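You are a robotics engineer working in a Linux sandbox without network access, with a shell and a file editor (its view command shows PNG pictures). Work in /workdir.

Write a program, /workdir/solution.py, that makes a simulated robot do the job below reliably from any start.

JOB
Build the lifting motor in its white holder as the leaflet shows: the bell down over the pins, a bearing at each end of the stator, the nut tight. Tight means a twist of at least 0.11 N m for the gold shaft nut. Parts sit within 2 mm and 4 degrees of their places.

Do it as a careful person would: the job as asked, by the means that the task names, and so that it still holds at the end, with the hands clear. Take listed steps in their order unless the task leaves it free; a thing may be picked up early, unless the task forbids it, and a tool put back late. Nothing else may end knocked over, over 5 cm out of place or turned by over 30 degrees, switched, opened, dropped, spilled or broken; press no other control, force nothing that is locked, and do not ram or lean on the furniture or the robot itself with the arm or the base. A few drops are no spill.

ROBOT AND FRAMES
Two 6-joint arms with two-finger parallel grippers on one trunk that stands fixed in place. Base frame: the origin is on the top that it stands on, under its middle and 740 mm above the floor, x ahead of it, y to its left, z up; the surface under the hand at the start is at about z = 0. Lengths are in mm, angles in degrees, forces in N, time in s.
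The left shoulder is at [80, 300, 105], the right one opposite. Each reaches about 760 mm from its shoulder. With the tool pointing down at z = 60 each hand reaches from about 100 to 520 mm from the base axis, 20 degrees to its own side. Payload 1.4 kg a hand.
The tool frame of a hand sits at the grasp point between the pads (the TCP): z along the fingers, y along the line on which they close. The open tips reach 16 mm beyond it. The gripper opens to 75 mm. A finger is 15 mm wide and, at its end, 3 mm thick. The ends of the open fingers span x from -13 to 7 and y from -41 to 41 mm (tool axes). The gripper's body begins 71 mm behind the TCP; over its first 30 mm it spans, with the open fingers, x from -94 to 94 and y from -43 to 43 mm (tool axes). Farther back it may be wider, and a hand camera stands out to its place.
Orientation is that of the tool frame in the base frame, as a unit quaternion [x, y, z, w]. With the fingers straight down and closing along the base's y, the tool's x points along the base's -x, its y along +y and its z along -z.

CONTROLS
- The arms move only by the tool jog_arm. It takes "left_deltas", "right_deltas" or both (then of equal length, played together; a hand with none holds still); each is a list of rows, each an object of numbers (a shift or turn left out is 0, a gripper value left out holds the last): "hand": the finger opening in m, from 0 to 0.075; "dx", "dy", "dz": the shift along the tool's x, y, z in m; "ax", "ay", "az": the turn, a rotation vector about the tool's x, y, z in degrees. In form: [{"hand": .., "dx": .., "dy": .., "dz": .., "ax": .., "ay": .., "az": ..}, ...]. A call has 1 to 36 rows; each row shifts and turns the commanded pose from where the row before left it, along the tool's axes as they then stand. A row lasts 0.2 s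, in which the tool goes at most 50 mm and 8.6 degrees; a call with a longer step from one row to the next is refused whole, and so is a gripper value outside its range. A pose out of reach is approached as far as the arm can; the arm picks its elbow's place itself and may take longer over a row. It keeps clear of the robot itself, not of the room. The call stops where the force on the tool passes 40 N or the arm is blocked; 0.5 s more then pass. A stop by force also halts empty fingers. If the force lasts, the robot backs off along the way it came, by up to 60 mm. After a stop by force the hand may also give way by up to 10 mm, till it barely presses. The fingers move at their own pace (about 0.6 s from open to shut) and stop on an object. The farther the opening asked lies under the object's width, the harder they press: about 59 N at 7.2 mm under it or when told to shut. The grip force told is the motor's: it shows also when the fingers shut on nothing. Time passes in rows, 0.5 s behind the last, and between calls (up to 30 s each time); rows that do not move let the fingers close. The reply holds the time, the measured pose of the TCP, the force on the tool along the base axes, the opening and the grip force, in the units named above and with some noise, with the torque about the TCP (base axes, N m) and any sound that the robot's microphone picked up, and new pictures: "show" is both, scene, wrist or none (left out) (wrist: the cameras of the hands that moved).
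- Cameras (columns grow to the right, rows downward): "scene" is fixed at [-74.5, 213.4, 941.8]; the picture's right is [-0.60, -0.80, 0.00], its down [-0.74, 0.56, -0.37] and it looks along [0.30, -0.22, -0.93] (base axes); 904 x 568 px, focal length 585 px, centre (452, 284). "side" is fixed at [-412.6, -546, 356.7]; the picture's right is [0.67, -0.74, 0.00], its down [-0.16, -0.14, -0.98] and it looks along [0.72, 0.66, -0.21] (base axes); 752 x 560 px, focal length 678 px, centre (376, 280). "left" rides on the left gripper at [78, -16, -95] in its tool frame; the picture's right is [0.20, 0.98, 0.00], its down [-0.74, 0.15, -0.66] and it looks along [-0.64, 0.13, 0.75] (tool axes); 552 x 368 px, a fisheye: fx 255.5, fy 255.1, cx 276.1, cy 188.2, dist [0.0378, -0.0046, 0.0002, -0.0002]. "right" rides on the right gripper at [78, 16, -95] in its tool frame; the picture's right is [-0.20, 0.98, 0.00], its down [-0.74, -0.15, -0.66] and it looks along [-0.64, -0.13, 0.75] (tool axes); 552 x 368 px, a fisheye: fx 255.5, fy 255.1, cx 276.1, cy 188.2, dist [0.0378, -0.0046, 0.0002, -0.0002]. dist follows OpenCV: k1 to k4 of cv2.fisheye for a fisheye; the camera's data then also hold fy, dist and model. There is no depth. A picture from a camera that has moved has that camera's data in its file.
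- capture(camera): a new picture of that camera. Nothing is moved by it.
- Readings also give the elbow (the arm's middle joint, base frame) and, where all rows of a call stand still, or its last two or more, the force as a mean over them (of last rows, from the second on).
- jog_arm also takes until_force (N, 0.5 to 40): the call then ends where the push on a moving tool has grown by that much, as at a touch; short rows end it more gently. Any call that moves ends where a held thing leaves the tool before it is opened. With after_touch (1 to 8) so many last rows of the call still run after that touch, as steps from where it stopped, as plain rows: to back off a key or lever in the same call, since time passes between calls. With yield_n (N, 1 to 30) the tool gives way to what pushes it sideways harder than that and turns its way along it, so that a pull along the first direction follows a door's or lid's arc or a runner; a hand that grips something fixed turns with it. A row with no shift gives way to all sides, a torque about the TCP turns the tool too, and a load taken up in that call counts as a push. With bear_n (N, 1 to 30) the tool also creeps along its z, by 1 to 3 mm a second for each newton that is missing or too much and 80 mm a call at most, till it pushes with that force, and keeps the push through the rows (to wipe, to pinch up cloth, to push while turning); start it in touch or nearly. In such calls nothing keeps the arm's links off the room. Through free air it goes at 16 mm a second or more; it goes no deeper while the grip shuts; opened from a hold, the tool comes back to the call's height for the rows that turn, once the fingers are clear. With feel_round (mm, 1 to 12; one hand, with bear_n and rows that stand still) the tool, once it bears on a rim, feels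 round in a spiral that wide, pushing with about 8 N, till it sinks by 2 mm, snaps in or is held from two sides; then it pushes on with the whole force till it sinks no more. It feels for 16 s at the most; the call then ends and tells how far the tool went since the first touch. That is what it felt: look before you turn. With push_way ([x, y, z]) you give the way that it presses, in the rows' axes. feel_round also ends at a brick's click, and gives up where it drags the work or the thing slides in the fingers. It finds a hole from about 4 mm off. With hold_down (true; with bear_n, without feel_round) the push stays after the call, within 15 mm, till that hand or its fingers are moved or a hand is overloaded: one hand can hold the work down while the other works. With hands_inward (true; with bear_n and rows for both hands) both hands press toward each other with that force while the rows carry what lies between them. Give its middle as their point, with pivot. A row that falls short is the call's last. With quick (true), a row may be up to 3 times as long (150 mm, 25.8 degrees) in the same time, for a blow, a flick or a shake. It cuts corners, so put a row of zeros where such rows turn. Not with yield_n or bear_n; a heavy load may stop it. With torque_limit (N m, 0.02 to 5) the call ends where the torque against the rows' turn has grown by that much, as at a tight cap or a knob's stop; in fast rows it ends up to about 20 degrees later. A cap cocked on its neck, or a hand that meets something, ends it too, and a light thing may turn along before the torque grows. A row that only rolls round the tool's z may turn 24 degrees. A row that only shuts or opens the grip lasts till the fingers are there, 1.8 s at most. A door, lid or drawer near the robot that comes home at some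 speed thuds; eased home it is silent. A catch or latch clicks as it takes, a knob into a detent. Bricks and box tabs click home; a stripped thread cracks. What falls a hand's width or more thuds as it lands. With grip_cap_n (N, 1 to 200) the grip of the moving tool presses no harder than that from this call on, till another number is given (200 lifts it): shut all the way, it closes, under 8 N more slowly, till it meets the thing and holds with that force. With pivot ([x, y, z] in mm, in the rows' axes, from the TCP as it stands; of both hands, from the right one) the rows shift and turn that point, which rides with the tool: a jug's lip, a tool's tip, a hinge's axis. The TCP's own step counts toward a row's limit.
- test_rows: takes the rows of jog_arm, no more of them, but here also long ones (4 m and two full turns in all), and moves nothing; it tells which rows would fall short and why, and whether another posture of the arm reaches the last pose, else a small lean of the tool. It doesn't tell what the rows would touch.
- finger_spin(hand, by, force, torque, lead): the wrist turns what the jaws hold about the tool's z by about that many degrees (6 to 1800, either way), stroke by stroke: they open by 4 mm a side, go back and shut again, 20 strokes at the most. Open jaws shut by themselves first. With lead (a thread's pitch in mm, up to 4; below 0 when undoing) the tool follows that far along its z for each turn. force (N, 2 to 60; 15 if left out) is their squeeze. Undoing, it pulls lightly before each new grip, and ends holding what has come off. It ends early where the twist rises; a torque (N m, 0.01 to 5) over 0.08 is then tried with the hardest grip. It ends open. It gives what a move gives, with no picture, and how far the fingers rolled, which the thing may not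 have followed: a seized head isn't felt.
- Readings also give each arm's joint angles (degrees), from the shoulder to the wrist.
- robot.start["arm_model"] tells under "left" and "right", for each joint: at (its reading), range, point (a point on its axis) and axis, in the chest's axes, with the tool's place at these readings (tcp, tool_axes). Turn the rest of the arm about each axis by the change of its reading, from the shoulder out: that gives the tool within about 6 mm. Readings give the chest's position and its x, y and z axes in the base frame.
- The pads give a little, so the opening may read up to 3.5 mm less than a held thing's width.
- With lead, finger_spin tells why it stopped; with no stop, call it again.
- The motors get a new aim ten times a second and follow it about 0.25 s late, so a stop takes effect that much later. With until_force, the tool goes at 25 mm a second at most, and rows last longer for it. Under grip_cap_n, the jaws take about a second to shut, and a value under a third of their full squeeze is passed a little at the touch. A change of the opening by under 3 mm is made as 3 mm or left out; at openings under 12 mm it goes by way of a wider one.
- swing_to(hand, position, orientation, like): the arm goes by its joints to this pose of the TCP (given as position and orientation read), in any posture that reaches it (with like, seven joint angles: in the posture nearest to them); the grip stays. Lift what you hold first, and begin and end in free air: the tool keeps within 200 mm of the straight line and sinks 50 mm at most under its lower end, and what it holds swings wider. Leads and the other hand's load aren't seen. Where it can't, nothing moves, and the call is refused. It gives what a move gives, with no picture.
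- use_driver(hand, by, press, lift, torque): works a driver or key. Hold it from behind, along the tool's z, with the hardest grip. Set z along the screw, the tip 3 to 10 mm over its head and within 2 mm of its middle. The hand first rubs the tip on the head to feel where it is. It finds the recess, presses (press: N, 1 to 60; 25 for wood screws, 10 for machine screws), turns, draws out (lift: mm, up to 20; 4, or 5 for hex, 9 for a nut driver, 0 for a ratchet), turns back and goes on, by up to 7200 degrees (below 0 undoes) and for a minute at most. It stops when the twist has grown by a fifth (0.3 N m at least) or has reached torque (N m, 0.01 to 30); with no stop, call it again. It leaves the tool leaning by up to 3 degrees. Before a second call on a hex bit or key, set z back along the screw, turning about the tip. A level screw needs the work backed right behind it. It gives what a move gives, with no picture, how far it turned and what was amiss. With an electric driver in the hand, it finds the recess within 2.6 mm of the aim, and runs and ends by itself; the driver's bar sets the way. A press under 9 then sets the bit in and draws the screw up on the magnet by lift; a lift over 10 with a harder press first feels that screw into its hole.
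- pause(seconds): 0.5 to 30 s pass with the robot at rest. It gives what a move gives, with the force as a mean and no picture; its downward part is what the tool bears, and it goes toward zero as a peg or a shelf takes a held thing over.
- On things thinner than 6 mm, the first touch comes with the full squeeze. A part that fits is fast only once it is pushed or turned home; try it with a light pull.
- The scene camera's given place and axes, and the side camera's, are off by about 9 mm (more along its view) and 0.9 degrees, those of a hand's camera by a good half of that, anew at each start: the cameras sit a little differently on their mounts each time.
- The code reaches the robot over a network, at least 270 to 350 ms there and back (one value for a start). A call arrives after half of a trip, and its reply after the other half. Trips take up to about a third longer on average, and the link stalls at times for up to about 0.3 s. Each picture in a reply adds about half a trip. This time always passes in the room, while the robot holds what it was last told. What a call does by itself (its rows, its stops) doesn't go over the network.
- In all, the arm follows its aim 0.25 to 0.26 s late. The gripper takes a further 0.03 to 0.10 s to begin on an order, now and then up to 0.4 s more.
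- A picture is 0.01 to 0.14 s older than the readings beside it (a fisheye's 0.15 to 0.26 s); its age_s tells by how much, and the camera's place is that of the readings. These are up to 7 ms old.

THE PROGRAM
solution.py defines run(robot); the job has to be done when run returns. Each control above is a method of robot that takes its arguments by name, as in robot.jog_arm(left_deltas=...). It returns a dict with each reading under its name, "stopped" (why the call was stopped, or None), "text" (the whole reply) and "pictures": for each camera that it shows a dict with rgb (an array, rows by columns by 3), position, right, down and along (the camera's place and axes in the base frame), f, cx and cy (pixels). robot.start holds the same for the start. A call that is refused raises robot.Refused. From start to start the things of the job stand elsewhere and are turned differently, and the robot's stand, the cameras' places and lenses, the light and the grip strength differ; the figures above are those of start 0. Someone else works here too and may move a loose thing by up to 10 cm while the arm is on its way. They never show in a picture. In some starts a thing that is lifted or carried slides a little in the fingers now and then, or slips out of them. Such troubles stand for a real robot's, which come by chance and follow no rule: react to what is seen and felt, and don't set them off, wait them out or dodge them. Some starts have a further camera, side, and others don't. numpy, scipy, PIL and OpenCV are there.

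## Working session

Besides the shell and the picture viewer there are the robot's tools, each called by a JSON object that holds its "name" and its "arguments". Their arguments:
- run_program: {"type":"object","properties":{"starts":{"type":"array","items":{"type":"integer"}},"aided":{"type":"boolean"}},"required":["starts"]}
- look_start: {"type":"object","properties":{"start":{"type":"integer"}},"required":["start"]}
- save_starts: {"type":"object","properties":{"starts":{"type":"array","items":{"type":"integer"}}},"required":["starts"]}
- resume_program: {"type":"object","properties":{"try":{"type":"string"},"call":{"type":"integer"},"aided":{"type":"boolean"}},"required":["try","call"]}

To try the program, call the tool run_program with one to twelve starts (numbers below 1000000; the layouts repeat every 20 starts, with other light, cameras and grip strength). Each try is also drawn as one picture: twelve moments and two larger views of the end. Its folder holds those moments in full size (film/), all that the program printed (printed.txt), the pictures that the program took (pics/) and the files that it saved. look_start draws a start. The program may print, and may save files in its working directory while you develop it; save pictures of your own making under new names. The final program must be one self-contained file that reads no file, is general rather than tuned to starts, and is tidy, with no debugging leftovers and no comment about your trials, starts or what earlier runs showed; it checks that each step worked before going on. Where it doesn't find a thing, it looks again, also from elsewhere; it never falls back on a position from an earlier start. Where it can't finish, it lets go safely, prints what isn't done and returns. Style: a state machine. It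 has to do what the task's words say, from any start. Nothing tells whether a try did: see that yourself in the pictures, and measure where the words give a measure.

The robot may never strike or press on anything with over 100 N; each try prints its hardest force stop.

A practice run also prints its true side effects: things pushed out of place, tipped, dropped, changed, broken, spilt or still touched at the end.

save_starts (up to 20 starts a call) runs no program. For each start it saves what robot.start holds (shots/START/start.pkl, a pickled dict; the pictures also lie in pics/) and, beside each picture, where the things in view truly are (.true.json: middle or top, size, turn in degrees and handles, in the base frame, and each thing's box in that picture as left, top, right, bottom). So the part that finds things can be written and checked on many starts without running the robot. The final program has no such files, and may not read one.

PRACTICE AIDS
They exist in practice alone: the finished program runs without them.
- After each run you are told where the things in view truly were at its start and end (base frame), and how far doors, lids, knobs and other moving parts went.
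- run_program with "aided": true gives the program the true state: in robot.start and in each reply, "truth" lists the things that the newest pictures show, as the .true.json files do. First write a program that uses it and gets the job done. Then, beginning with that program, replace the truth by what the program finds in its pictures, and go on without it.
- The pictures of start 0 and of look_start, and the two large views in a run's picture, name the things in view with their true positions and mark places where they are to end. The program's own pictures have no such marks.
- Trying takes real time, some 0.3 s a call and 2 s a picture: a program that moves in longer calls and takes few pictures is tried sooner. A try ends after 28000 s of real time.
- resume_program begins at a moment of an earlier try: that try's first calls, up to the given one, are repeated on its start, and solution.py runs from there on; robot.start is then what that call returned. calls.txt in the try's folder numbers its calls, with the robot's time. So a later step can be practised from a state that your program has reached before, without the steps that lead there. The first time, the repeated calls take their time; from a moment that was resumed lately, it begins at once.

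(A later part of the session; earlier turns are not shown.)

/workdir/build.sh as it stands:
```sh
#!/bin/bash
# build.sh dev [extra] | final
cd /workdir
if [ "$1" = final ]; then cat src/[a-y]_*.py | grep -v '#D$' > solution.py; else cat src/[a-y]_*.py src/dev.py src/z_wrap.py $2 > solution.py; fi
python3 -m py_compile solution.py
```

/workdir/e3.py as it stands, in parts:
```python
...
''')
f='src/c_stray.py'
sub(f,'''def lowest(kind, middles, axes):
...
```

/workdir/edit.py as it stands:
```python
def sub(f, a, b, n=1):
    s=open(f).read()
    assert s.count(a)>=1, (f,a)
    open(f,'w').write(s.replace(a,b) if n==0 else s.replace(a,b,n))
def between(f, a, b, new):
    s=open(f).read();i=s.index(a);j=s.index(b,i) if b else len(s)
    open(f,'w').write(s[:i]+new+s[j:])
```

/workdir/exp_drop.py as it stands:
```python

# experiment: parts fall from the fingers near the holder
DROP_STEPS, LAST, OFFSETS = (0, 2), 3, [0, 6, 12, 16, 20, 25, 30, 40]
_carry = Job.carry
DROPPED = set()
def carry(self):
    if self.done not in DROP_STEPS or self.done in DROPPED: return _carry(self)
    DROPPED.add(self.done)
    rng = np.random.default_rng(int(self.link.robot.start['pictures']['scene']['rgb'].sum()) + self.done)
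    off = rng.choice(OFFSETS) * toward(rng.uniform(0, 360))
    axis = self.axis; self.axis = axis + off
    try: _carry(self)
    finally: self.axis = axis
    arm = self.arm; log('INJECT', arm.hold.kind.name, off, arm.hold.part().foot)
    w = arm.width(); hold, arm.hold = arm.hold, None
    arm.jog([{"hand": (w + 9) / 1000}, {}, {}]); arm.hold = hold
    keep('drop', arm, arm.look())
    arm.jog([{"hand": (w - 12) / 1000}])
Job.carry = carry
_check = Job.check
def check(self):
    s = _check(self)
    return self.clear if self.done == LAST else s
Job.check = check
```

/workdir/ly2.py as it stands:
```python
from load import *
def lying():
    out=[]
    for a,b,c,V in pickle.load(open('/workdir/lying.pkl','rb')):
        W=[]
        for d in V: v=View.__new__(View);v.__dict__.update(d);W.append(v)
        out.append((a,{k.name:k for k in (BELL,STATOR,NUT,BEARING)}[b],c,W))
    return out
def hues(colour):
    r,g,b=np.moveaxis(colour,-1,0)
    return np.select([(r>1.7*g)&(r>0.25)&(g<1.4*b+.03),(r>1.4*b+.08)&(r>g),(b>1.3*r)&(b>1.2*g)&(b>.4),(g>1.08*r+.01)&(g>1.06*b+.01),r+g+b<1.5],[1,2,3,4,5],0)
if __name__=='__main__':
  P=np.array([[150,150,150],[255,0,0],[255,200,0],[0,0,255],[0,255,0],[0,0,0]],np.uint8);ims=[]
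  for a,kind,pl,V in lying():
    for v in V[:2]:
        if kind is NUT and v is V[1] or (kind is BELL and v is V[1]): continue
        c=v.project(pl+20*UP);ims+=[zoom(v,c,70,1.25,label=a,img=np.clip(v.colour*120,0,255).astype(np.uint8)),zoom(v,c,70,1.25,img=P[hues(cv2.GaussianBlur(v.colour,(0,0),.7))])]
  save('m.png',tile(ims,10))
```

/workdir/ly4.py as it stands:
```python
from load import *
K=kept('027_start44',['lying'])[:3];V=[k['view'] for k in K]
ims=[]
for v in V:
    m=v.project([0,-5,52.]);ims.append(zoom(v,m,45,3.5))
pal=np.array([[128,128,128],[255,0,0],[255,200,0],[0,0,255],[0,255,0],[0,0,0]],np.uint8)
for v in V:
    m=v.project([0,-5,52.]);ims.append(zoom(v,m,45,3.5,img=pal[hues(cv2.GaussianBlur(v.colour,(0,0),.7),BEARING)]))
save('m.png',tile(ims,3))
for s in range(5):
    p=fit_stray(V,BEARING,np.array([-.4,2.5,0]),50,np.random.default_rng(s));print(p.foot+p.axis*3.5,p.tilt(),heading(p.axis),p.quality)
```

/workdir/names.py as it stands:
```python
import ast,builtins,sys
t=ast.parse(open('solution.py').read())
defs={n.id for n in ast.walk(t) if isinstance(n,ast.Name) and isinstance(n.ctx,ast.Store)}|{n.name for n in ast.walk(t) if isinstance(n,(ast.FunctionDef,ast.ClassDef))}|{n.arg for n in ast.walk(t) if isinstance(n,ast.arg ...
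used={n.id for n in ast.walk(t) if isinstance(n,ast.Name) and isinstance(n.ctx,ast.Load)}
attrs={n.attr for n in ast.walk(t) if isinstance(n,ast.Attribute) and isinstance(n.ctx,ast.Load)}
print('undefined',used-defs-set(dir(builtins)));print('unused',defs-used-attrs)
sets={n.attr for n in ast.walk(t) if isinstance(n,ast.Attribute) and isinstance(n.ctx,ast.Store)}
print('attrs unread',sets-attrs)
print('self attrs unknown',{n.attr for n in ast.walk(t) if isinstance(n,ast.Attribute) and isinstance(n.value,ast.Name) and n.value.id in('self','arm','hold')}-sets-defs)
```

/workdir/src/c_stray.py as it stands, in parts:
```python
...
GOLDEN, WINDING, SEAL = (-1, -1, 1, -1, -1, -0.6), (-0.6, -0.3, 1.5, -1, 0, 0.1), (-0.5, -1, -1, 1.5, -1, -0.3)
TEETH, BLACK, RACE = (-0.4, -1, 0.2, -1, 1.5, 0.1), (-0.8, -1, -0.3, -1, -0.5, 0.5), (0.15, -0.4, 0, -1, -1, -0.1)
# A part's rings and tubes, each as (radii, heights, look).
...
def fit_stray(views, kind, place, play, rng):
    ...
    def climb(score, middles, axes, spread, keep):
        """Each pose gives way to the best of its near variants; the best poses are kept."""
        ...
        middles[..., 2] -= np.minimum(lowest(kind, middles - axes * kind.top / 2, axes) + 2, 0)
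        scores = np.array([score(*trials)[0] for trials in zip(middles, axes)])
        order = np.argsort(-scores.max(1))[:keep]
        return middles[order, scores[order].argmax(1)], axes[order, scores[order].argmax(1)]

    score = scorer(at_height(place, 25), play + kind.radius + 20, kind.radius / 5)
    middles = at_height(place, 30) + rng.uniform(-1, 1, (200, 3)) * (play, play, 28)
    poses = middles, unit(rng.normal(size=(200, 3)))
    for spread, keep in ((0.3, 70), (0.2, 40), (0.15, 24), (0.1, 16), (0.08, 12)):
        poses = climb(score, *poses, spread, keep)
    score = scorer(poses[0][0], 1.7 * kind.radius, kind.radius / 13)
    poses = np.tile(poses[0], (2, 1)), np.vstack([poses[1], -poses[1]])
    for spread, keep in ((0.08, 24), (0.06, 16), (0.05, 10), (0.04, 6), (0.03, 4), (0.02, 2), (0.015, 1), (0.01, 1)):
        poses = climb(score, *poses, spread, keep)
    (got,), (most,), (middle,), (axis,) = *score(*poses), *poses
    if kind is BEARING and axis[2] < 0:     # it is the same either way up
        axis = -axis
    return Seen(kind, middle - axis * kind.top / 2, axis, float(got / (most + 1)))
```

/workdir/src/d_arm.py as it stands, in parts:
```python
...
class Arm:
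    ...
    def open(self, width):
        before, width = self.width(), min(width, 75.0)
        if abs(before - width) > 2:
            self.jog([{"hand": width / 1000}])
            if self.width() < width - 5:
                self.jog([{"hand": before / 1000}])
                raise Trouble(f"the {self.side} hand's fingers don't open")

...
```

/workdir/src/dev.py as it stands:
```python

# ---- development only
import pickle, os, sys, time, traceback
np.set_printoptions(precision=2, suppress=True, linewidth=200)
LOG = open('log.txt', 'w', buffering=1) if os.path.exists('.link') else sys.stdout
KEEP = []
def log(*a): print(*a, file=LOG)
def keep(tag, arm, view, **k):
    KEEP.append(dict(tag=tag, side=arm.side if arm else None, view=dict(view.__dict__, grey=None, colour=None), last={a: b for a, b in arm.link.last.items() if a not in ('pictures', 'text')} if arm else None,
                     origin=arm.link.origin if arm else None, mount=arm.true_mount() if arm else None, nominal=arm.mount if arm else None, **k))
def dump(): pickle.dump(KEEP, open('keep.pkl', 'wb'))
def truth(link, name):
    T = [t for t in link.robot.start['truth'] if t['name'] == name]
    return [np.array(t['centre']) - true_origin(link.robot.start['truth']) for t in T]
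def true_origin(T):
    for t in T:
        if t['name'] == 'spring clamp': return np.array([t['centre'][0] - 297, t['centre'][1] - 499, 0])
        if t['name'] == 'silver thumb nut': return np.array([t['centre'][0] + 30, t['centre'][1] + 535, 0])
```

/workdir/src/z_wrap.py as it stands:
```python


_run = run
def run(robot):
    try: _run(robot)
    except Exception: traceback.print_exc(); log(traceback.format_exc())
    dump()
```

```bash
cd /workdir && python3 - <<'E'
from edit import *
sub('src/c_stray.py','(0.15, -0.4, 0, -1, -1, -0.1)','(0.2, -0.4, 0, -1, -1, -0.1)')
sub('src/c_stray.py','((0.3, 70), (0.2, 40), (0.15, 24), (0.1, 16), (0.08, 12))','((10 / kind.radius, 70), (0.3, 50), (0.2, 40), (0.15, 24), (0.1, 16), (0.08, 12))')
E
sed -i 's/range(5)/range(10)/' ly4.py; time OMP_NUM_THREADS=1 python3 ly4.py; cat ly3.py
```

```text
[ 4.19  5.48 48.13] 53.80374049919268 101.78087274003616 0.4192655935613682
[ 3.23  4.44 50.44] 61.65825749563526 97.47167021782498 0.5383026064844247
[12.2  -2.25 27.99] 51.478738738282345 104.01693125062997 0.28431372549019607
[ 2.42  6.97 51.86] 53.70582404340888 99.36433905487789 0.4842534744358027
[-6.94 15.93 75.35] 54.48347644115959 93.37001748838973 0.48676424789785105
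[ 0.72  6.07 55.61] 59.74152418727334 91.55693691353535 0.579616782292699
[-7.48 15.36 75.85] 53.69834663101375 94.76945490201291 0.4773002421307506
[ 0.37  5.96 55.19] 59.85348272757143 90.38950181576854 0.599089222465846
[-4.5  13.87 69.02] 52.60455762846241 97.15999124670401 0.42695662857844935
[ 3.52  6.59 50.28] 52.698286132511434 101.40016014501215 0.4260067928190199
from ly2 import *
ims=[]
for a,kind,pl,V in lying():
    out=[]
    for seed in range(3):
        t=time.time();s=fit_stray(V,kind,pl,25,np.random.default_rng(seed));out.append(s)
    print(a,kind.name,len(V),'%.1fs'%(time.time()-t),*[f"| {(s.foot+s.axis*kind.top/2).round(0)} t{s.tilt():.0f} h{heading(s.axis):.0f} q{s.quality:.2f}" for s in out])
    for v in V[:2]:
        R=s.axes();ims.append(zoom(v,v.project(s.foot+s.axis*kind.top/2),60,1.5,[v.project(circ(s.foot+s.axis*kind.top,kind.radius,30,R)),v.project(circ(s.foot,kind.radius,20,R)),v.project(s.foot+s.axis*np.arange(0,48,4)[:,None])],label=a))
save('m.png',tile(ims,10))
real	0m44.203s
user	0m43.689s
sys	0m0.124s
```

```bash
cd /workdir && python3 - <<'E'
from edit import *
sub('src/c_stray.py','''    for spread, keep in ((10 / kind.radius, 70), (0.3, 50), (0.2, 40), (0.15, 24), (0.1, 16), (0.08, 12)):
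        poses = climb(score, *poses, spread, keep)
''','''    for spread, keep in zip(np.geomspace(10 / kind.radius, 0.08, 8), (70, 50, 40, 30, 24, 20, 16, 12)):
        poses = climb(score, *poses, spread, keep)
''')
sub('src/c_stray.py','''    for spread, keep in ((0.08, 24), (0.06, 16), (0.05, 10), (0.04, 6), (0.03, 4), (0.02, 2), (0.015, 1), (0.01, 1)):
        poses = climb(score, *poses, spread, keep)
''','''    for spread, keep in zip(np.geomspace(0.1, 0.01, 20), np.geomspace(24, 1, 20).round().astype(int)):
        poses = climb(score, *poses, spread, keep)
''')
E
time OMP_NUM_THREADS=1 python3 ly4.py & time OMP_NUM_THREADS=1 python3 ly3.py; wait
```

```text
[ 3.8   5.38 48.51] 53.20723211407239 96.39810494759693 0.4544438927507448
[ 2.01  7.29 52.64] 51.12634936925652 97.10369239359285 0.44328358208955226
[13.23 -2.9  25.49] 49.221544379512395 99.35914415665533 0.2748702422145328
[ 2.11  6.66 52.86] 55.71440783375637 98.27672305830437 0.5107866350960274
[-6.88 15.85 74.97] 55.48428315346187 94.59796210836949 0.5091508656224236
[ 1.9   6.68 52.75] 56.28244435305742 94.99576040704514 0.5233658054496683
[-6.32 15.35 73.32] 53.889453738842974 92.10356123571299 0.48881000154344817
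[-6.62 15.64 74.77] 55.97318019826482 93.56175663266137 0.5019518542615485
[ 1.49  6.25 53.59] 56.39326669589108 93.96706572760506 0.5390505359877489
[ 3.31  6.19 49.17] 49.248954297219214 98.48099683393318 0.4002886964246058
start13 bell 3 2.7s | [33. 82. 27.] t136 h-132 q0.88 | [33. 82. 27.] t135 h-133 q0.88 | [33. 82. 27.] t136 h-133 q0.88
start13 stator 3 3.8s | [ -6. 163.  24.] t102 h-120 q0.53 | [ -6. 163.  24.] t101 h-120 q0.54 | [ -6. 164.  24.] t102 h-121 q0.52
start15 bell 3 2.5s | [-19. -79.  27.] t136 h125 q0.84 | [-19. -79.  27.] t136 h128 q0.84 | [-19. -79.  27.] t136 h125 q0.84
start15 stator 2 2.2s | [100. -66.  23.] t103 h-131 q0.63 | [ 99. -65.  23.] t102 h-132 q0.64 | [ 99. -66.  23.] t102 h-131 q0.63
start15 nut 3 3.6s | [  69. -139.   10.] t47 h133 q0.92 | [  69. -139.   10.] t46 h136 q0.91 | [  69. -139.   10.] t46 h131 q0.92
start16 bell 3 3.2s | [-13. 102.  28.] t88 h-112 q0.89 | [-13. 103.  27.] t89 h-113 q0.88 | [-13. 102.  28.] t89 h-112 q0.87
start16 stator 2 2.6s | [106.  21.  24.] t101 h-130 q0.60 | [106.  20.  23.] t101 h-130 q0.60 | [106.  20.  24.] t101 h-131 q0.59
start16 nut 3 3.5s | [  -9. -111.   13.] t87 h112 q0.55 | [  -9. -111.   13.] t87 h112 q0.55 | [  -9. -112.   13.] t89 h111 q0.55
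start0 bell 2 1.9s | [-18.   2.  29.] t4 h70 q0.46 | [-18.   2.  29.] t4 h87 q0.47 | [-17.   2.  28.] t4 h94 q0.47
start1 bell 2 1.8s | [-2. 17. 27.] t3 h-106 q0.58 | [-2. 16. 28.] t3 h-97 q0.56 | [-2. 16. 28.] t4 h-77 q0.57
start10 bell 2 1.8s | [22. 20. 28.] t4 h176 q0.54 | [23. 20. 28.] t4 h166 q0.55 | [22. 20. 27.] t3 h175 q0.53
start2 bell 2 1.6s | [-5. 51. 27.] t137 h-92 q0.56 | [-4. 50. 27.] t136 h-94 q0.57 | [-4. 51. 28.] t138 h-90 q0.55
start6 bell 2 1.9s | [14.  5. 37.] t71 h77 q0.96 | [14.  4. 38.] t70 h78 q0.95 | [13.  4. 38.] t71 h77 q0.95
start7 stator 2 2.6s | [ 36. -28.  28.] t52 h-40 q0.63 | [ 37. -28.  26.] t52 h-40 q0.63 | [ 36. -28.  28.] t52 h-39 q0.62
start2 stator 2 2.6s | [ 1.  1. 39.] t8 h-30 q0.59 | [ 1.  1. 39.] t9 h-26 q0.57 | [ 1.  1. 38.] t6 h-27 q0.58
start5 bell 2 1.8s | [ 0. -1. 24.] t4 h98 q0.47 | [-0.  0. 27.] t3 h111 q0.44 | [-1.  1. 27.] t3 h93 q0.45
real	0m53.690s
user	0m52.909s
sys	0m0.141s

real	1m59.651s
user	2m50.510s
sys	0m1.150s
```

```bash
cd /workdir && sed -e 's/DROP_STEPS, LAST, OFFSETS = .*/DROP_STEPS, LAST, OFFSETS = (1, 3, 4), 5, [6, 12, 20, 30, 40, 60]/' exp_drop.py > exp_drop2.py && ./build.sh dev exp_drop2.py && python3 names.py
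```

```text
undefined set()
unused {None, '__init__', 'time', '_', 'truth'}
attrs unread set()
self attrs unknown set()
```

{"name": "run_program", "arguments": {"starts": [44,1,3,8,12,17]}}

```text
start 44: the program ran to its end; ended at 997 s after 597 calls; force stops 0; side effects: none; picture: runs/028_start44/film.png
truly, at the start (base frame, mm): red motor bell middle [262.0, 63.0, 24.0], turned 8.0 degrees; ball bearing middle [319.0, 258.0, 24.0], turned -122.0 degrees; wound stator middle [160.0, -202.0, 16.0], turned -153.0 degrees; ball bearing middle [265.0, 174.0, 24.0], turned -122.0 degrees; gold shaft nut middle [292.0, 216.0, 28.0], turned 58.0 degrees; bearing peg board middle [292.0, 216.0, 13.0], turned -122.0 degrees; green cell middle [334.0, -461.0, 41.0], turned 90.0 degrees; green cell middle [334.0, -507.0, 41.0], turned 90.0 degrees; leaflet middle [561.0, -100.0, 133.0], turned -91.0 degrees; spring clamp middle [581.0, 439.0, 13.0], turned 125.0 degrees; wooden cell rack middle [334.0, -530.0, 15.0], turned -90.0 degrees; green cell middle [334.0, -553.0, 41.0], turned 90.0 degrees; green cell middle [334.0, -599.0, 41.0], turned 90.0 degrees; silver thumb nut middle [254.0, -595.0, 8.0], turned 90.0 degrees
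truly, at the end (base frame, mm): red motor bell middle [284.0, -60.0, 32.0], turned -44.0 degrees; ball bearing middle [283.0, -60.0, 19.0], turned 167.0 degrees; wound stator middle [283.0, -60.0, 31.0], turned -107.0 degrees; ball bearing middle [284.0, -60.0, 43.0], turned 164.0 degrees; gold shaft nut middle [284.0, -60.0, 56.0], turned -28.0 degrees; green cell middle [334.0, -461.0, 41.0], turned 90.0 degrees; bearing peg board middle [292.0, 216.0, 13.0], turned -122.0 degrees; green cell middle [334.0, -553.0, 41.0], turned 90.0 degrees; wooden cell rack middle [334.0, -530.0, 15.0], turned -90.0 degrees; silver thumb nut middle [254.0, -595.0, 8.0], turned 90.0 degrees; green cell middle [334.0, -599.0, 41.0], turned 90.0 degrees; white pack shell middle [299.0, -730.0, 49.0], turned -90.0 degrees; spring clamp middle [581.0, 439.0, 13.0], turned 125.0 degrees
carry: the bearing can't be held upright over the holder
carry: the bearing slipped out of the fingers
carry: the nut slipped out of the fingers
The nut takes a twist of 0.25 N m.
The motor is built and the nut is tight.

start 1: the program ran to its end; ended at 545 s after 347 calls; force stops 0; side effects: none; picture: runs/028_start1/film.png
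truly, at the start (base frame, mm): red motor bell middle [93.0, 73.0, 24.0], turned -113.0 degrees; ball bearing middle [190.0, 231.0, 24.0], turned -98.0 degrees; wound stator middle [208.0, -164.0, 16.0], turned 92.0 degrees; ball bearing middle [177.0, 132.0, 24.0], turned -98.0 degrees; gold shaft nut middle [184.0, 182.0, 28.0], turned 82.0 degrees; green cell middle [234.0, -461.0, 41.0], turned 90.0 degrees; green cell middle [234.0, -507.0, 41.0], turned 90.0 degrees; green cell middle [234.0, -553.0, 41.0], turned 90.0 degrees; wooden cell rack middle [234.0, -530.0, 15.0], turned -90.0 degrees; green cell middle [234.0, -599.0, 41.0], turned 90.0 degrees; silver thumb nut middle [154.0, -595.0, 8.0], turned 90.0 degrees; spring clamp middle [481.0, 439.0, 13.0], turned 125.0 degrees; bearing peg board middle [184.0, 182.0, 13.0], turned -98.0 degrees; leaflet middle [354.0, -211.0, 133.0], turned -92.0 degrees; white pack shell middle [199.0, -730.0, 49.0], turned -90.0 degrees; leaflet middle [488.0, -730.0, 133.0], turned -90.0 degrees
truly, at the end (base frame, mm): red motor bell middle [184.0, -59.0, 32.0], turned -152.0 degrees; ball bearing middle [192.0, -71.0, 23.0], turned 169.0 degrees; wound stator middle [208.0, -164.0, 16.0], turned 92.0 degrees; ball bearing middle [184.0, -59.0, 35.0], turned -144.0 degrees; gold shaft nut middle [184.0, 182.0, 28.0], turned 82.0 degrees; green cell middle [234.0, -461.0, 41.0], turned 90.0 degrees; green cell middle [234.0, -507.0, 41.0], turned 90.0 degrees; green cell middle [234.0, -553.0, 41.0], turned 90.0 degrees; wooden cell rack middle [234.0, -530.0, 15.0], turned -90.0 degrees; green cell middle [234.0, -599.0, 41.0], turned 90.0 degrees; silver thumb nut middle [154.0, -595.0, 8.0], turned 90.0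 degrees; bearing peg board middle [184.0, 182.0, 13.0], turned -98.0 degrees; leaflet middle [354.0, -211.0, 133.0], turned -92.0 degrees; spring clamp middle [481.0, 439.0, 13.0], turned 125.0 degrees; leaflet middle [488.0, -730.0, 133.0], turned -90.0 degrees
carry: the bearing slipped out of the fingers
check: the bearing stands 16 mm too high
check: the bearing stands 16 mm too high
check: the bearing stands 16 mm too high
check: the bearing stands 17 mm too high
check: the bearing stands 16 mm too high
check: the bearing stands 16 mm too high
check: the bearing stands 16 mm too high
check: the bearing stands 16 mm too high
Not done: the lower bearing; the stator; the upper bearing; the nut, tight

start 3: the program ran to its end; ended at 953 s after 979 calls; force stops 0; side effects: none; picture: runs/028_start3/film.png
truly, at the start (base frame, mm): red motor bell middle [118.0, -67.0, 24.0], turned 41.0 degrees; ball bearing middle [114.0, 119.0, 24.0], turned -57.0 degrees; wound stator middle [287.0, -134.0, 16.0], turned -45.0 degrees; ball bearing middle [169.0, 35.0, 24.0], turned -57.0 degrees; gold shaft nut middle [141.0, 77.0, 28.0], turned 123.0 degrees; leaflet middle [513.0, -238.0, 133.0], turned -95.0 degrees; spring clamp middle [481.0, 339.0, 13.0], turned 125.0 degrees; green cell middle [234.0, -561.0, 41.0], turned 90.0 degrees; bearing peg board middle [141.0, 77.0, 13.0], turned -57.0 degrees; green cell middle [234.0, -607.0, 41.0], turned 90.0 degrees; wooden cell rack middle [234.0, -630.0, 15.0], turned -90.0 degrees; green cell middle [234.0, -653.0, 41.0], turned 90.0 degrees; green cell middle [234.0, -699.0, 41.0], turned 90.0 degrees
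truly, at the end (base frame, mm): red motor bell middle [184.0, -160.0, 32.0], turned 31.0 degrees; ball bearing middle [184.0, -159.0, 19.0], turned -106.0 degrees; wound stator middle [184.0, -159.0, 31.0], turned -51.0 degrees; ball bearing middle [214.0, -133.0, 16.0], turned -86.0 degrees; gold shaft nut middle [141.0, 77.0, 28.0], turned 123.0 degrees; green cell middle [234.0, -561.0, 41.0], turned 90.0 degrees; green cell middle [234.0, -607.0, 41.0], turned 90.0 degrees; wooden cell rack middle [234.0, -630.0, 15.0], turned -90.0 degrees; green cell middle [234.0, -653.0, 41.0], turned 90.0 degrees; spring clamp middle [481.0, 339.0, 13.0], turned 125.0 degrees; green cell middle [234.0, -699.0, 41.0], turned 90.0 degrees; bearing peg board middle [141.0, 77.0, 13.0], turned -57.0 degrees; silver thumb nut middle [154.0, -695.0, 8.0], turned 90.0 degrees; leaflet middle [513.0, -238.0, 133.0], turned -95.0 degrees; white pack shell middle [199.0, -830.0, 49.0], turned -90.0 degrees
carry: the bearing slipped out of the fingers
scan: no bearing is to be seen
scan: no bearing is to be seen
plan: the bearing is out of reach
scan: no bearing is to be seen
scan: no bearing is to be seen
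scan: no bearing is to be seen
scan: no bearing is to be seen
scan: no bearing is to be seen
scan: no bearing is to be seen
Not done: the upper bearing; the nut, tight

start 8: the program ran to its end; ended at 1553 s after 927 calls; force stops 0; side effects: none; picture: runs/028_start8/film.png
truly, at the start (base frame, mm): red motor bell middle [242.0, 40.0, 24.0], turned 52.0 degrees; ball bearing middle [337.0, 200.0, 24.0], turned -88.0 degrees; wound stator middle [219.0, -209.0, 16.0], turned -13.0 degrees; ball bearing middle [340.0, 100.0, 24.0], turned -88.0 degrees; gold shaft nut middle [339.0, 150.0, 28.0], turned 92.0 degrees; bearing peg board middle [339.0, 150.0, 13.0], turned -88.0 degrees; spring clamp middle [581.0, 389.0, 13.0], turned 125.0 degrees; leaflet middle [550.0, -113.0, 133.0], turned -93.0 degrees; green cell middle [334.0, -511.0, 41.0], turned 90.0 degrees; green cell middle [334.0, -557.0, 41.0], turned 90.0 degrees; wooden cell rack middle [334.0, -580.0, 15.0], turned -90.0 degrees; green cell middle [334.0, -603.0, 41.0], turned 90.0 degrees; green cell middle [334.0, -649.0, 41.0], turned 90.0 degrees; silver thumb nut middle [254.0, -645.0, 8.0], turned 90.0 degrees
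truly, at the end (base frame, mm): red motor bell middle [284.0, -110.0, 32.0], turned 28.0 degrees; ball bearing middle [265.0, -115.0, 22.0], turned -78.0 degrees; wound stator middle [284.0, -110.0, 44.0], turned 118.0 degrees; ball bearing middle [284.0, -110.0, 19.0], turned -110.0 degrees; gold shaft nut middle [338.0, 150.0, 28.0], turned 92.0 degrees; green cell middle [334.0, -511.0, 41.0], turned 90.0 degrees; green cell middle [334.0, -557.0, 41.0], turned 90.0 degrees; bearing peg board middle [338.0, 150.0, 13.0], turned -88.0 degrees; wooden cell rack middle [334.0, -580.0, 15.0], turned -90.0 degrees; green cell middle [334.0, -603.0, 41.0], turned 90.0 degrees; green cell middle [334.0, -649.0, 41.0], turned 90.0 degrees; spring clamp middle [581.0, 389.0, 13.0], turned 125.0 degrees
carry: the bearing slipped out of the fingers
check: the stator isn't on the holder's axis
check: the stator isn't on the holder's axis
check: the stator isn't on the holder's axis
check: the stator isn't on the holder's axis
check: the stator isn't on the holder's axis
check: the stator isn't on the holder's axis
check: the stator isn't on the holder's axis
check: the stator stands 14 mm too high
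check: the stator stands 19 mm too high
Not done: the stator; the upper bearing; the nut, tight

start 12: the program ran to its end; ended at 903 s after 505 calls; force stops 0; side effects: none; picture: runs/028_start12/film.png
truly, at the start (base frame, mm): red motor bell middle [159.0, 87.0, 24.0], turned -51.0 degrees; ball bearing middle [393.0, 178.0, 24.0], turned -58.0 degrees; wound stator middle [239.0, -201.0, 16.0], turned 168.0 degrees; ball bearing middle [446.0, 93.0, 24.0], turned -58.0 degrees; gold shaft nut middle [419.0, 136.0, 28.0], turned 122.0 degrees; leaflet middle [501.0, -203.0, 133.0], turned -86.0 degrees; bearing peg board middle [419.0, 136.0, 13.0], turned -58.0 degrees; green cell middle [284.0, -461.0, 41.0], turned 90.0 degrees; spring clamp middle [531.0, 439.0, 13.0], turned 125.0 degrees; green cell middle [284.0, -507.0, 41.0], turned 90.0 degrees; wooden cell rack middle [284.0, -530.0, 15.0], turned -90.0 degrees; green cell middle [284.0, -553.0, 41.0], turned 90.0 degrees; green cell middle [284.0, -599.0, 41.0], turned 90.0 degrees; silver thumb nut middle [204.0, -595.0, 8.0], turned 90.0 degrees
truly, at the end (base frame, mm): red motor bell middle [234.0, -60.0, 32.0], turned -44.0 degrees; ball bearing middle [234.0, -60.0, 19.0], turned -44.0 degrees; wound stator middle [233.0, -60.0, 31.0], turned 176.0 degrees; ball bearing middle [234.0, -60.0, 43.0], turned 66.0 degrees; gold shaft nut middle [234.0, -60.0, 56.0], turned 118.0 degrees; green cell middle [284.0, -461.0, 41.0], turned 90.0 degrees; green cell middle [284.0, -507.0, 41.0], turned 90.0 degrees; green cell middle [284.0, -553.0, 41.0], turned 90.0 degrees; wooden cell rack middle [284.0, -530.0, 15.0], turned -90.0 degrees; silver thumb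 nut middle [204.0, -595.0, 8.0], turned 90.0 degrees; green cell middle [284.0, -599.0, 41.0], turned 90.0 degrees; bearing peg board middle [420.0, 135.0, 13.0], turned -58.0 degrees; white pack shell middle [249.0, -730.0, 49.0], turned -90.0 degrees; spring clamp middle [531.0, 439.0, 13.0], turned 125.0 degrees; leaflet middle [501.0, -203.0, 133.0], turned -86.0 degrees
carry: the bearing slipped out of the fingers
carry: the bearing slipped out of the fingers
carry: the nut can't be held upright over the holder
The nut takes a twist of 0.34 N m.
The motor is built and the nut is tight.

start 17: the program ran to its end; ended at 1227 s after 671 calls; force stops 0; side effects: none; picture: runs/028_start17/film.png
truly, at the start (base frame, mm): red motor bell middle [125.0, 53.0, 24.0], turned 148.0 degrees; ball bearing middle [370.0, 83.0, 24.0], turned -110.0 degrees; wound stator middle [77.0, -141.0, 16.0], turned 128.0 degrees; ball bearing middle [336.0, -11.0, 24.0], turned -110.0 degrees; gold shaft nut middle [353.0, 36.0, 28.0], turned 70.0 degrees; spring clamp middle [531.0, 389.0, 13.0], turned 125.0 degrees; leaflet middle [581.0, -129.0, 133.0], turned -91.0 degrees; green cell middle [284.0, -511.0, 41.0], turned 90.0 degrees; bearing peg board middle [353.0, 36.0, 13.0], turned -110.0 degrees; green cell middle [284.0, -557.0, 41.0], turned 90.0 degrees; wooden cell rack middle [284.0, -580.0, 15.0], turned -90.0 degrees; green cell middle [284.0, -603.0, 41.0], turned 90.0 degrees; green cell middle [284.0, -649.0, 41.0], turned 90.0 degrees; silver thumb nut middle [204.0, -645.0, 8.0], turned 90.0 degrees
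truly, at the end (base frame, mm): red motor bell middle [234.0, -110.0, 32.0], turned 136.0 degrees; ball bearing middle [234.0, -110.0, 19.0], turned -17.0 degrees; wound stator middle [234.0, -110.0, 31.0], turned 114.0 degrees; ball bearing middle [234.0, -110.0, 43.0], turned -131.0 degrees; gold shaft nut middle [234.0, -110.0, 56.0], turned -108.0 degrees; green cell middle [284.0, -511.0, 41.0], turned 90.0 degrees; green cell middle [284.0, -557.0, 41.0], turned 90.0 degrees; wooden cell rack middle [284.0, -580.0, 15.0], turned -90.0 degrees; green cell middle [284.0, -603.0, 41.0], turned 90.0 degrees; silver thumb nut middle [204.0, -645.0, 8.0], turned 90.0 degrees; green cell middle [284.0, -649.0, 41.0], turned 90.0 degrees; bearing peg board middle [353.0, 36.0, 13.0], turned -110.0 degrees; spring clamp middle [531.0, 389.0, 13.0], turned 125.0 degrees; white pack shell middle [249.0, -780.0, 49.0], turned -90.0 degrees
carry: the bearing slipped out of the fingers
carry: the bearing slipped out of the fingers
carry: the nut slipped out of the fingers
grip: the nut is no longer between the fingers
grip: the nut is no longer between the fingers
regrip: the nut isn't on the shaft
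The nut takes a twist of 0.38 N m.
The motor is built and the nut is tight.
```

```bash
cd /workdir && cat st.py; for d in runs/0{1,2}*; do if ! grep -q INJECT $d/log.txt 2>/dev/null; then grep -H "slipped out" $d/log.txt 2>/dev/null; fi; done
```

```text
import glob,re,sys,numpy as np
num=lambda s:[float(x) for x in re.findall(r'-?\d+\.?\d*(?:e-?\d+)?',s)]
names=['bell','b1','stator','b2','nut']
ins={n:[] for n in names}
for d in sorted(sum((glob.glob('runs/'+p) for p in sys.argv[1:]),[])):
    L=[l for l in open(d+'/log.txt') if ' lock ' not in l and 'settle' not in l];step=0;state='';cur=None
    for i,l in enumerate(L):
        m=re.match(r'\s*[\d.]+ (\w+) \d+$',l)
        if m:
            prev,state=state,m.group(1)
            if state=='find' and prev=='check': step+=1
            if state=='lower': cur=dict(run=d[5:],w=[],st=[],start=last);ins[names[min(step,4)]].append(cur)
        if 'watch' in l:
            last=num(l)
            if state=='lower': cur['w'].append(last)
        if l.startswith('   lower'): cur['st'].append(num(l)[-1])
        if 'SLID' in l: print('SLID',d[5:],names[min(step,4)],state,L[i-1][L[i-1].index('still'):].strip()[:70])
for n in names:
    A=[c for c in ins[n] if c['w']]
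    dr=np.array([np.hypot(c['w'][0][0]-c['start'][0],c['w'][0][1]-c['start'][1]) for c in A]);ms=np.array([max(c['st']) for c in A])
    print(n,len(A),'drift',np.percentile(dr,[50,90,100]).round(1),'max stuck',np.bincount(ms.astype(int)))
    for c in A:
        if max(c['st'])>=4:
            k=int(np.argmax(c['st']));print('    ',c['run'],max(c['st']),'first',c['w'][0][:3],'at',c['w'][k][:5])
runs/018_start29/log.txt:TROUBLE the bell slipped out of the fingers
runs/024_start22/log.txt:TROUBLE the stator slipped out of the fingers
runs/024_start29/log.txt:TROUBLE the stator slipped out of the fingers
runs/027_start41/log.txt:TROUBLE the bell slipped out of the fingers
```

```bash
cd /workdir && for s in 44 12 1 3 8; do echo == $s; grep -n -E "INJECT|TROUBLE|stray|newcomers|review|pick_up|CHECK" runs/028_start$s/log.txt | cut -c1-170 | head -24; done
```

```text
== 44
105:   CHECK [1.16 0.02 6.8 ] [-1.07  0.21] 0.93125 -1.1991259508772032
144:TROUBLE the bearing can't be held upright over the holder
238:   CHECK [ 0.23  0.71 15.2 ] [-1.62 -1.49] 0.8688524590163934 0.20335527336019332
314:   CHECK [-0.09  0.65 14.77] [0.19 0.06] 0.8545454545454545 -0.22808020673983975
354:INJECT bearing [-10.49  59.08   0.  ] [-9.52 58.4  68.05]
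356:TROUBLE the bearing slipped out of the fingers
358: 385.4 review 257
361:   review [-0.43  0.3  48.77] 0.19672131147540983
418:   CHECK [ 0.06  0.54 40.46] [-1.75 -0.07] 0.8360655737704918 0.46418161779951106
492:INJECT nut [ 0.88 -5.94  0.  ] [-0.09 -2.4  68.04]
494:TROUBLE the nut slipped out of the fingers
496: 545.9 review 369
499:   review [-0.63  0.87 45.79] 0.16071428571428573
526:   newcomers [[18.   -2.    6.65]] [0.83]
532:   stray [18. -2.  0.] [ 0.89 -2.57 49.24] 49.814313513005565 -86.34612265696778 0.8205937617437054
533: 603.7 pick_up 406
534:   pick_up right True 48.0 24.907124802329566 0
755:   CHECK [-0.28  0.21 47.5 ] [-1.49  0.36] 0.6071428571428571 -0.19976850313805272
== 12
69:   CHECK [ 0.8  -0.14  6.79] [-0.89  0.96] 0.85625 -1.211910019060845
98:INJECT bearing [55.47 22.88  0.  ] [58.47 26.27 69.57]
100:TROUBLE the bearing slipped out of the fingers
102: 157.1 review 88
105:   review [-0.13  0.85 50.16] 0.29508196721311475
202:   CHECK [-0.56 -0.11 15.23] [-0.28 -0.47] 0.8688524590163934 0.23009977329493658
296:   CHECK [-0.9   0.56 16.  ] [ 0.66 -0.64] 0.8181818181818182 1.0027577694144156
327:INJECT bearing [-16.33  25.17   0.  ] [-14.14  27.42  67.8 ]
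329:TROUBLE the bearing slipped out of the fingers
331: 388.0 review 235
334:   review [-0.34  0.35 50.22] 0.09836065573770492
396:   CHECK [-0.38  0.73 39.85] [-1.03 -0.77] 0.8852459016393442 -0.15388406846266633
431:TROUBLE the nut can't be held upright over the holder
659:   CHECK [-1.16 -0.04 48.78] [ 2.06 -0.84] 0.625 1.0787411069644293
== 1
74:   CHECK [0.52 0.64 7.31] [-0.38 -0.65] 0.89375 -0.6865223467245194
102:INJECT bearing [  1.64 -19.93   0.  ] [  4.76 -18.07  65.05]
104:TROUBLE the bearing slipped out of the fingers
106: 160.5 review 85
109:   review [ 0.12  0.44 32.2 ] 0.19672131147540983
231:   CHECK [ 0.47 -0.62 31.35] [-0.84  3.58] 0.819672131147541 16.349698594320206
238:   CHECK [ 0.23  0.23 30.93] [-1.    2.62] 0.8360655737704918 15.929511322931084
248:   CHECK [ 0.18  0.16 30.95] [-1.17  2.89] 0.8032786885245902 15.951150715416532
257:   CHECK [-0.15  0.09 30.6 ] [-0.53  3.81] 0.7868852459016393 15.59562605009462
266:   CHECK [ 0.04  0.11 30.29] [-0.66  4.41] 0.8360655737704918 15.285261534612875
275:   CHECK [-0.    0.22 31.29] [-1.25  3.2 ] 0.8360655737704918 16.29354201624809
282:   CHECK [ 0.03  0.21 31.33] [-0.91  3.32] 0.8524590163934426 16.333821001950714
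290:   CHECK [-0.11  0.14 30.99] [-0.24  3.34] 0.8524590163934426 15.989898373003705
297:   CHECK [-0.04  0.11 31.46] [-0.62  4.18] 0.8524590163934426 16.461381387053173
298:TROUBLE the bearing stands 16 mm too high
300: 444.4 review 227
303:   review [-0.06  0.16 31.23] 0.8360655737704918
307:   CHECK [-0.01  0.21 31.2 ] [-1.43  3.54] 0.8360655737704918 16.201494017994303
308:TROUBLE the bearing stands 16 mm too high
310: 458.6 review 244
313:   review [-0.02  0.29 31.54] 0.8524590163934426
317:   CHECK [-0.06  0.27 31.19] [-1.26  2.87] 0.8360655737704918 16.18716052556875
318:TROUBLE the bearing stands 16 mm too high
320: 472.3 review 261
== 3
79:   CHECK [ 0.1  -0.52  8.04] [-0.12  0.9 ] 0.9125 0.039324725832162954
108:INJECT bearing [32.89 22.77  0.  ] [33.08 26.07 69.9 ]
110:TROUBLE the bearing slipped out of the fingers
112: 160.9 review 87
115:   review [-0.14 -0.16 51.37] 0.2459016393442623
182:   CHECK [-0.55 -0.16 15.48] [-0.28  0.09] 0.9016393442622951 0.47743274052503715
252:   CHECK [-0.11  0.93 16.09] [ 0.18 -0.4 ] 0.8666666666666667 1.09357574745977
273:TROUBLE no bearing is to be seen
295:TROUBLE no bearing is to be seen
308:TROUBLE the bearing is out of reach
330:TROUBLE no bearing is to be seen
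370:TROUBLE no bearing is to be seen
392:TROUBLE no bearing is to be seen
414:TROUBLE no bearing is to be seen
436:TROUBLE no bearing is to be seen
458:TROUBLE no bearing is to be seen
== 8
101:   CHECK [0.34 0.37 7.61] [-0.06  0.46] 0.83125 -0.39461614025576
131:INJECT bearing [ 8.4  -8.57  0.  ] [12.34 -6.96 70.03]
133:TROUBLE the bearing slipped out of the fingers
135: 165.0 review 100
138:   review [ 0.08  0.56 42.29] 0.3114754098360656
228:   CHECK [-0.37 -0.   15.16] [0.39 1.47] 0.9016393442622951 0.159215555514006
355:   CHECK [-1.95 -2.19 28.77] [3.8  3.86] 0.45454545454545453 13.769108284411839
367:   CHECK [-3.57 -2.47 29.74] [8.21 4.87] 0.44242424242424244 14.735077950876974
376:   CHECK [-4.58 -3.2  30.6 ] [10.52  6.74] 0.6606060606060606 15.604995869451685
384:   CHECK [-3.21 -2.96 29.98] [6.63 5.04] 0.3878787878787879 14.977945513510189
385:TROUBLE the stator isn't on the holder's axis
387: 422.4 review 288
390:   review [-0.58 -0.81 28.36] 0.503030303030303
394:   CHECK [-1.28 -1.56 28.69] [3.08 3.46] 0.509090909090909 13.691735828302448
400:   CHECK [-0.48 -0.79 28.26] [2.29 1.61] 0.3878787878787879 13.262947247358738
401:TROUBLE the stator isn't on the holder's axis
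403: 447.4 review 301
406:   review [-1.05 -0.88 28.64] 0.46060606060606063
410:   CHECK [-4.23 -2.43 30.19] [9.97 5.29] 0.6484848484848484 15.189966608173318
416:   CHECK [ 1.33 -0.15 29.55] [-1.45  0.65] 0.3393939393939394 14.550395228951913
417:TROUBLE the stator isn't on the holder's axis
419: 473.1 review 314
422:   review [ 1.13 -0.32 27.9 ] 0.46060606060606063
426:   CHECK [-0.6  -0.36 27.83] [2.72 1.18] 0.509090909090909 12.826701524380656
```

```bash
cd /workdir && for d in runs/0{1,2}*; do grep -q INJECT $d/log.txt 2>/dev/null || echo -n "${d#runs/} "; done | tr ' ' '\n' | cut -d_ -f1 | sort | uniq -c | tr '\n' ' '; echo; python3 st.py '014*' '015*' '016*' '017*' '018*' '019*' '024*' '027*' 2>&1 | grep SLID | cut -c1-140
```

```text
      1 010       1 011       1 012       1 013       1 014       1 015       6 016       8 017      10 018       4 019       5 021      12 024       1 025       1 026      12 027 
SLID 015_start0 bell align still 1.07 0.12 slid [-1.14  0.01  9.  ] -0.7 0.86 [-0.3 -1.3 -2. ] 55
SLID 015_start0 nut carry still 0.70 0.50 slid [0.04 0.19 0.22] 2.7 0.57 [-2.83  3.72 -1.43] 25.
SLID 016_start3 b2 lift still 0.02 0.77 slid [ 0.18  0.1  -0.57] -3.3 1.00 [-0.44 -4.4  -1.96]
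SLID 016_start6 bell lift still 0.13 0.61 slid [ 0.74 -0.04 -1.48] 1.2 0.79 [ 0.24  0.2  -2.74] 
SLID 016_start6 b2 lift still 0.21 0.56 slid [ 0.03 -0.11 -0.4 ] -2.1 0.79 [-0.84  0.94 -1.65]
SLID 016_start6 nut lower still 0.11 0.70 slid [-1.35  0.04  1.32] 0.5 0.91 [-0.13  0.48  0.79] 
SLID 017_start4 bell align still 1.39 0.64 slid [1.22 0.04 0.58] -0.6 0.70 [-1.5 -1.1 -1.4] 56.7
SLID 017_start4 b1 lower still 0.78 0.41 slid [ 0.98 -0.33 -1.53] -5.3 0.52 [ 1.22 -2.34  1.01]
SLID 017_start4 b1 lower still 1.07 0.34 slid [ 0.99 -0.26 -2.51] 0.8 0.41 [ 1.14 -1.32  1.07] 
SLID 017_start7 nut set_down still 2.30 0.57 slid [-1.17 -0.1  -1.67] 0.7 0.62 [-5.15 -7.18 -5.13] 
SLID 017_start9 nut lower still 0.71 0.62 slid [-0.06 -0.06  1.07] -1.1 0.68 [-1.48  0.52  2.01]
SLID 018_start13 b1 lower still 0.37 0.43 slid [ 1.18 -0.24 -2.29] -5.7 0.61 [ 1.61 -2.89  1.28]
SLID 018_start15 bell carry still 1.75 0.17 slid [0.75 0.09 7.31] -1.6 0.70 [-3.03  3.67 -2.27] 55
SLID 018_start29 bell lift still 0.55 0.16 slid [-0.14  0.01  5.74] -0.3 0.76 [ 0.   -0.79 -2.49]
SLID 019_start0 bell grip still 0.15 0.41 slid [ 5.62  0.45 -6.85] 0.9 0.82 [-1.01 -2.09 -0.27] 
SLID 019_start4 bell lift still 0.88 0.14 slid [1.09 0.16 2.13] -0.1 0.82 [-0.79 -0.35 -2.  ] 25
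SLID 019_start4 bell lift still 0.15 0.39 slid [ 3.69 -0.4  -3.57] -1.2 0.48 [-4.37  4.39 -2.61]
SLID 019_start4 bell set_down still 0.30 0.45 slid [ 0.93 -0.25 -0.85] -1.9 0.50 [ 1.12 -1.26  1.64]
SLID 024_start25 bell lift still 0.84 0.17 slid [-0.96 -0.03 10.1 ] -0.1 0.84 [-0.84  2.03 -1.97]
SLID 024_start25 bell lower still 2.67 0.68 slid [-3.42  0.24  1.27] -1.8 0.76 [ 0.35 -2.49 -0.19]
SLID 024_start27 b2 lower still 1.00 0.52 slid [-0.   -0.11 -0.93] -3.7 0.61 [ 2.19 -4.27  4.28]
SLID 024_start28 bell carry still 0.36 0.17 slid [ 0.19 -0.03  6.17] -2.5 0.77 [ 2.96  3.04 -0.07]
SLID 024_start30 stator carry still 0.87 0.82 slid [ 0.01 -0.01  1.22] 0.1 0.90 [-2.11 -2.99 -2.27] 
SLID 024_start31 bell lift still 2.15 0.64 slid [2.28 0.02 0.39] -1.1 0.71 [-1.35 -2.08 -2.57] 56
SLID 027_start44 b1 lower still 0.31 0.41 slid [-0.16  0.    0.88] 5.1 0.59 [ 0.53 -0.61  1.  ] 
SLID 027_start44 b2 align still 0.09 0.44 slid [-0.76  0.23  1.57] 2.4 0.70 [ 3.2 -7.3  2.2] 20.
```

```bash
cd /workdir && grep -v -E " lock |settle" runs/028_start17/log.txt | awk '/INJECT nut/{f=1} f' | cut -c1-190 | grep -v "watch" | head -90
```

```text
INJECT nut [11.73  2.55  0.  ] [12.2   1.81 67.09]
TROUBLE the nut slipped out of the fingers
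 456.3 recover 301
 459.1 review 303
   under [-0.53 -0.27 15.01] 0.7515151515151515
   review [-1.04 -0.69 44.48] 0.39285714285714285
 463.7 find 306
   found [(array([88.1,  7.5, 20. ]), 0.62), (array([94.6,  8.6, -0. ]), 0.73)]
 468.0 plan 308
   plan right lean 0 yaw 0.0 [-0.44 -0.38 54.4 ]
 468.0 approach 310
   found [(array([94.1,  7.6, -0. ]), 0.57)]
 475.8 grip 312
   pre [94.32  7.81 -0.01] 0.4642857142857143 [ 0.57 -0.63 -1.33] True
   pre [92.38  7.98 -0.02] 0.375 [ 1.86  0.45 -0.63] True
TROUBLE the nut is no longer between the fingers
 484.9 recover 321
 490.8 find 323
   found []
   found []
 495.1 hunt 326
   newcomers [[96.    8.    6.65]] [0.74]
   stray [96.  8.  0.] [100.14  11.42  17.14] 163.3454376246805 -146.04453865462747 0.7288905435591958
 516.0 pick_up 337
   pick_up right True 0.0 32.0 0
   take [0.5  1.47 1.46] [-0.7 -2.   1.6]
 535.6 set_down 344
   set_down [  0. 102.   0.] -32.0 -131.45326655742625
   put_down 86.76450395747064 [-0.4  0.2  1. ]
   put_down 13.49642530743698 [ 0.  -0.6  2.5]
   put_down -0.18110184776015004 [ 0.  -0.6  2.5]
 559.3 find 354
   found [(array([-22.1, 111.5,  20. ]), 0.77), (array([-18. , 114.9,  -0. ]), 0.84)]
 564.6 plan 356
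   plan right lean 0 yaw 0.0 [-0.44 -0.38 54.4 ]
 564.6 approach 358
   found [(array([-18.8, 113.8,  -0. ]), 0.61)]
 573.4 grip 360
   pre [-18.96 112.4   -0.02] 0.32142857142857145 [-1.22  2.76 -0.04] True
TROUBLE the nut is no longer between the fingers
 576.5 recover 363
 581.9 find 365
   found []
   found []
 587.2 hunt 368
   newcomers [[-18.   114.     6.65]] [0.7]
   stray [-18. 114.   0.] [-13.32 113.36  17.94] 156.90251575122483 134.61452792382585 0.7598696124592539
 609.4 pick_up 379
   pick_up left True 16.0 32.0 0
   take [ 0.97 -2.81  3.43] [ 1.1 -0.3  0.8]
 630.1 set_down 388
   set_down [ 42. 164.   0.] -32.0 -125.35705088544736
   put_down 90.04293775289729 [1.1 0.4 0.6]
   put_down 14.49422669224779 [-0.6  1.8  0.3]
   put_down 2.795054549076097 [-0.6  1.8  0.3]
 653.2 find 397
   found [(array([ 47.8, 174.4,  20. ]), 0.7), (array([ 53.4, 179. ,  -0. ]), 0.77)]
 658.8 plan 399
   plan right lean 0 yaw -80.0 [-0.44 -0.38 54.4 ]
 658.8 approach 401
   found [(array([ 52.4, 182.2,  -0. ]), 0.57)]
 668.1 grip 403
   pre [ 51.4  182.3   -0.02] 0.42857142857142855 [0.88 0.34 1.49] True
   pre [ 51.56 183.95  -0.03] 0.4642857142857143 [-0.08 -1.52 -0.45] True
   gripped [ 52.39 186.54  -0.03] 0.4107142857142857 25.6 [ 51.48 184.9   21.33]
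 686.0 lift 419
 692.2 carry 421
 698.4 align 423
 704.7 lower 430
   lower 3.5 push 0.7 stuck 0
   lower 2.8 push 2.9 stuck 1
   lower 0.6 push 3.6 stuck 2
   lower 0.0 push 3.5 stuck 3
   lower 0.0 push 3.6 stuck 4
 714.4 screw 435
   stroke 109.73038207725182 [-0.15 -1.75 76.88] 0.07 [2.3 1.8 2.7] None
 718.8 regrip 436
   under [-0.81 -0.39 15.  ] 0.49696969696969695
   nut [-0.89  0.   49.64] [ 0.13 -1.27] 0.30357142857142855 [ 2.03 -2.17 -1.89] True
TROUBLE the nut isn't on the shaft
 725.4 recover 439
 729.5 review 441
   under [-0.55 -0.27 15.01] 0.5333333333333333
   review [-1.02 -0.14 51.41] 0.2857142857142857
 733.8 find 444
   found []
   found []
 738.0 hunt 447
   newcomers [[18.    6.    6.65]] [0.8]
   stray [18.  6.  0.] [13.    7.63 66.19] 140.86076045010324 -146.4463168688501 0.901031746031746
```

```bash
cd /workdir && for r in 018_start29 024_start22 024_start29 027_start41; do echo == $r; grep -v -E " lock |settle" runs/$r/log.txt | grep -B3 -A14 "slipped out" | cut -c1-130 | grep -v watch | grep -E "TROUBLE|found|stray|pick_up|review|pre |lift|carry|align|lower" | head -12; done; python3 - <<'E'
import glob,re,numpy as np
Q={}
for d in glob.glob('runs/02[47]*'):
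    step=0;state=''
    for l in open(d+'/log.txt'):
        m=re.match(r'\s*[\d.]+ (\w+) \d+$',l)
        if m:
            prev,state=state,m.group(1)
            if state=='find' and prev=='check': step+=1
        m=re.match(r'\s+pre \[.*?\] ([\d.]+)',l)
        if m: Q.setdefault(step,[]).append(float(m.group(1)))
for k in sorted(Q): print(k,len(Q[k]),np.percentile(Q[k],[0,5,25,50]).round(2))
E
```

```text
== 018_start29
  85.7 carry 47
  89.2 align 49
TROUBLE the bell slipped out of the fingers
 111.6 review 64
   review [ 0.11 -0.92  7.33] 0.125
   found []
   found []
   found []
   found []
   found []
   found []
   found []
== 024_start22
 211.1 lift 136
TROUBLE the stator slipped out of the fingers
   found [(array([  57.1, -180.2,    0. ]), 0.91)]
   found [(array([  57.4, -180.2,    0. ]), 0.88)]
   pre [  57.43 -180.22    0.07] 0.8121212121212121 [ 0.8  -1.05 -0.47] True
   pre [  57.41 -180.21    0.1 ] 0.8 [ 0.26  0.49 -1.02] True
 239.7 lift 156
== 024_start29
 243.3 lift 151
TROUBLE the stator slipped out of the fingers
   found [(array([ -63.8, -115.6,    0. ]), 0.83)]
   found [(array([ -63.4, -115.7,   -0. ]), 0.91)]
   pre [ -63.36 -115.83   -0.05] 0.8787878787878788 [-0.13  0.15 -1.24] True
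   pre [ -63.36 -115.83   -0.08] 0.9454545454545454 [0.51 0.05 0.43] True
 269.4 lift 169
== 027_start41
  78.8 lift 40
TROUBLE the bell slipped out of the fingers
   found [(array([-7.6, 93.5,  0. ]), 0.98)]
   found [(array([-7.1, 92.8,  0. ]), 0.95)]
   pre [-7.24 92.76 -0.01] 0.94375 [-0.89 -0.54 -0.6 ] True
   pre [-7.23 92.73 -0.02] 0.88125 [-0.14 -0.31  0.47] True
 119.3 lift 65
0 50 [0.68 0.75 0.82 0.86]
1 48 [0.87 0.92 1.   1.  ]
2 52 [0.79 0.81 0.87 0.88]
3 48 [0.74 0.86 0.98 1.  ]
4 58 [0.66 0.69 0.75 0.79]
```

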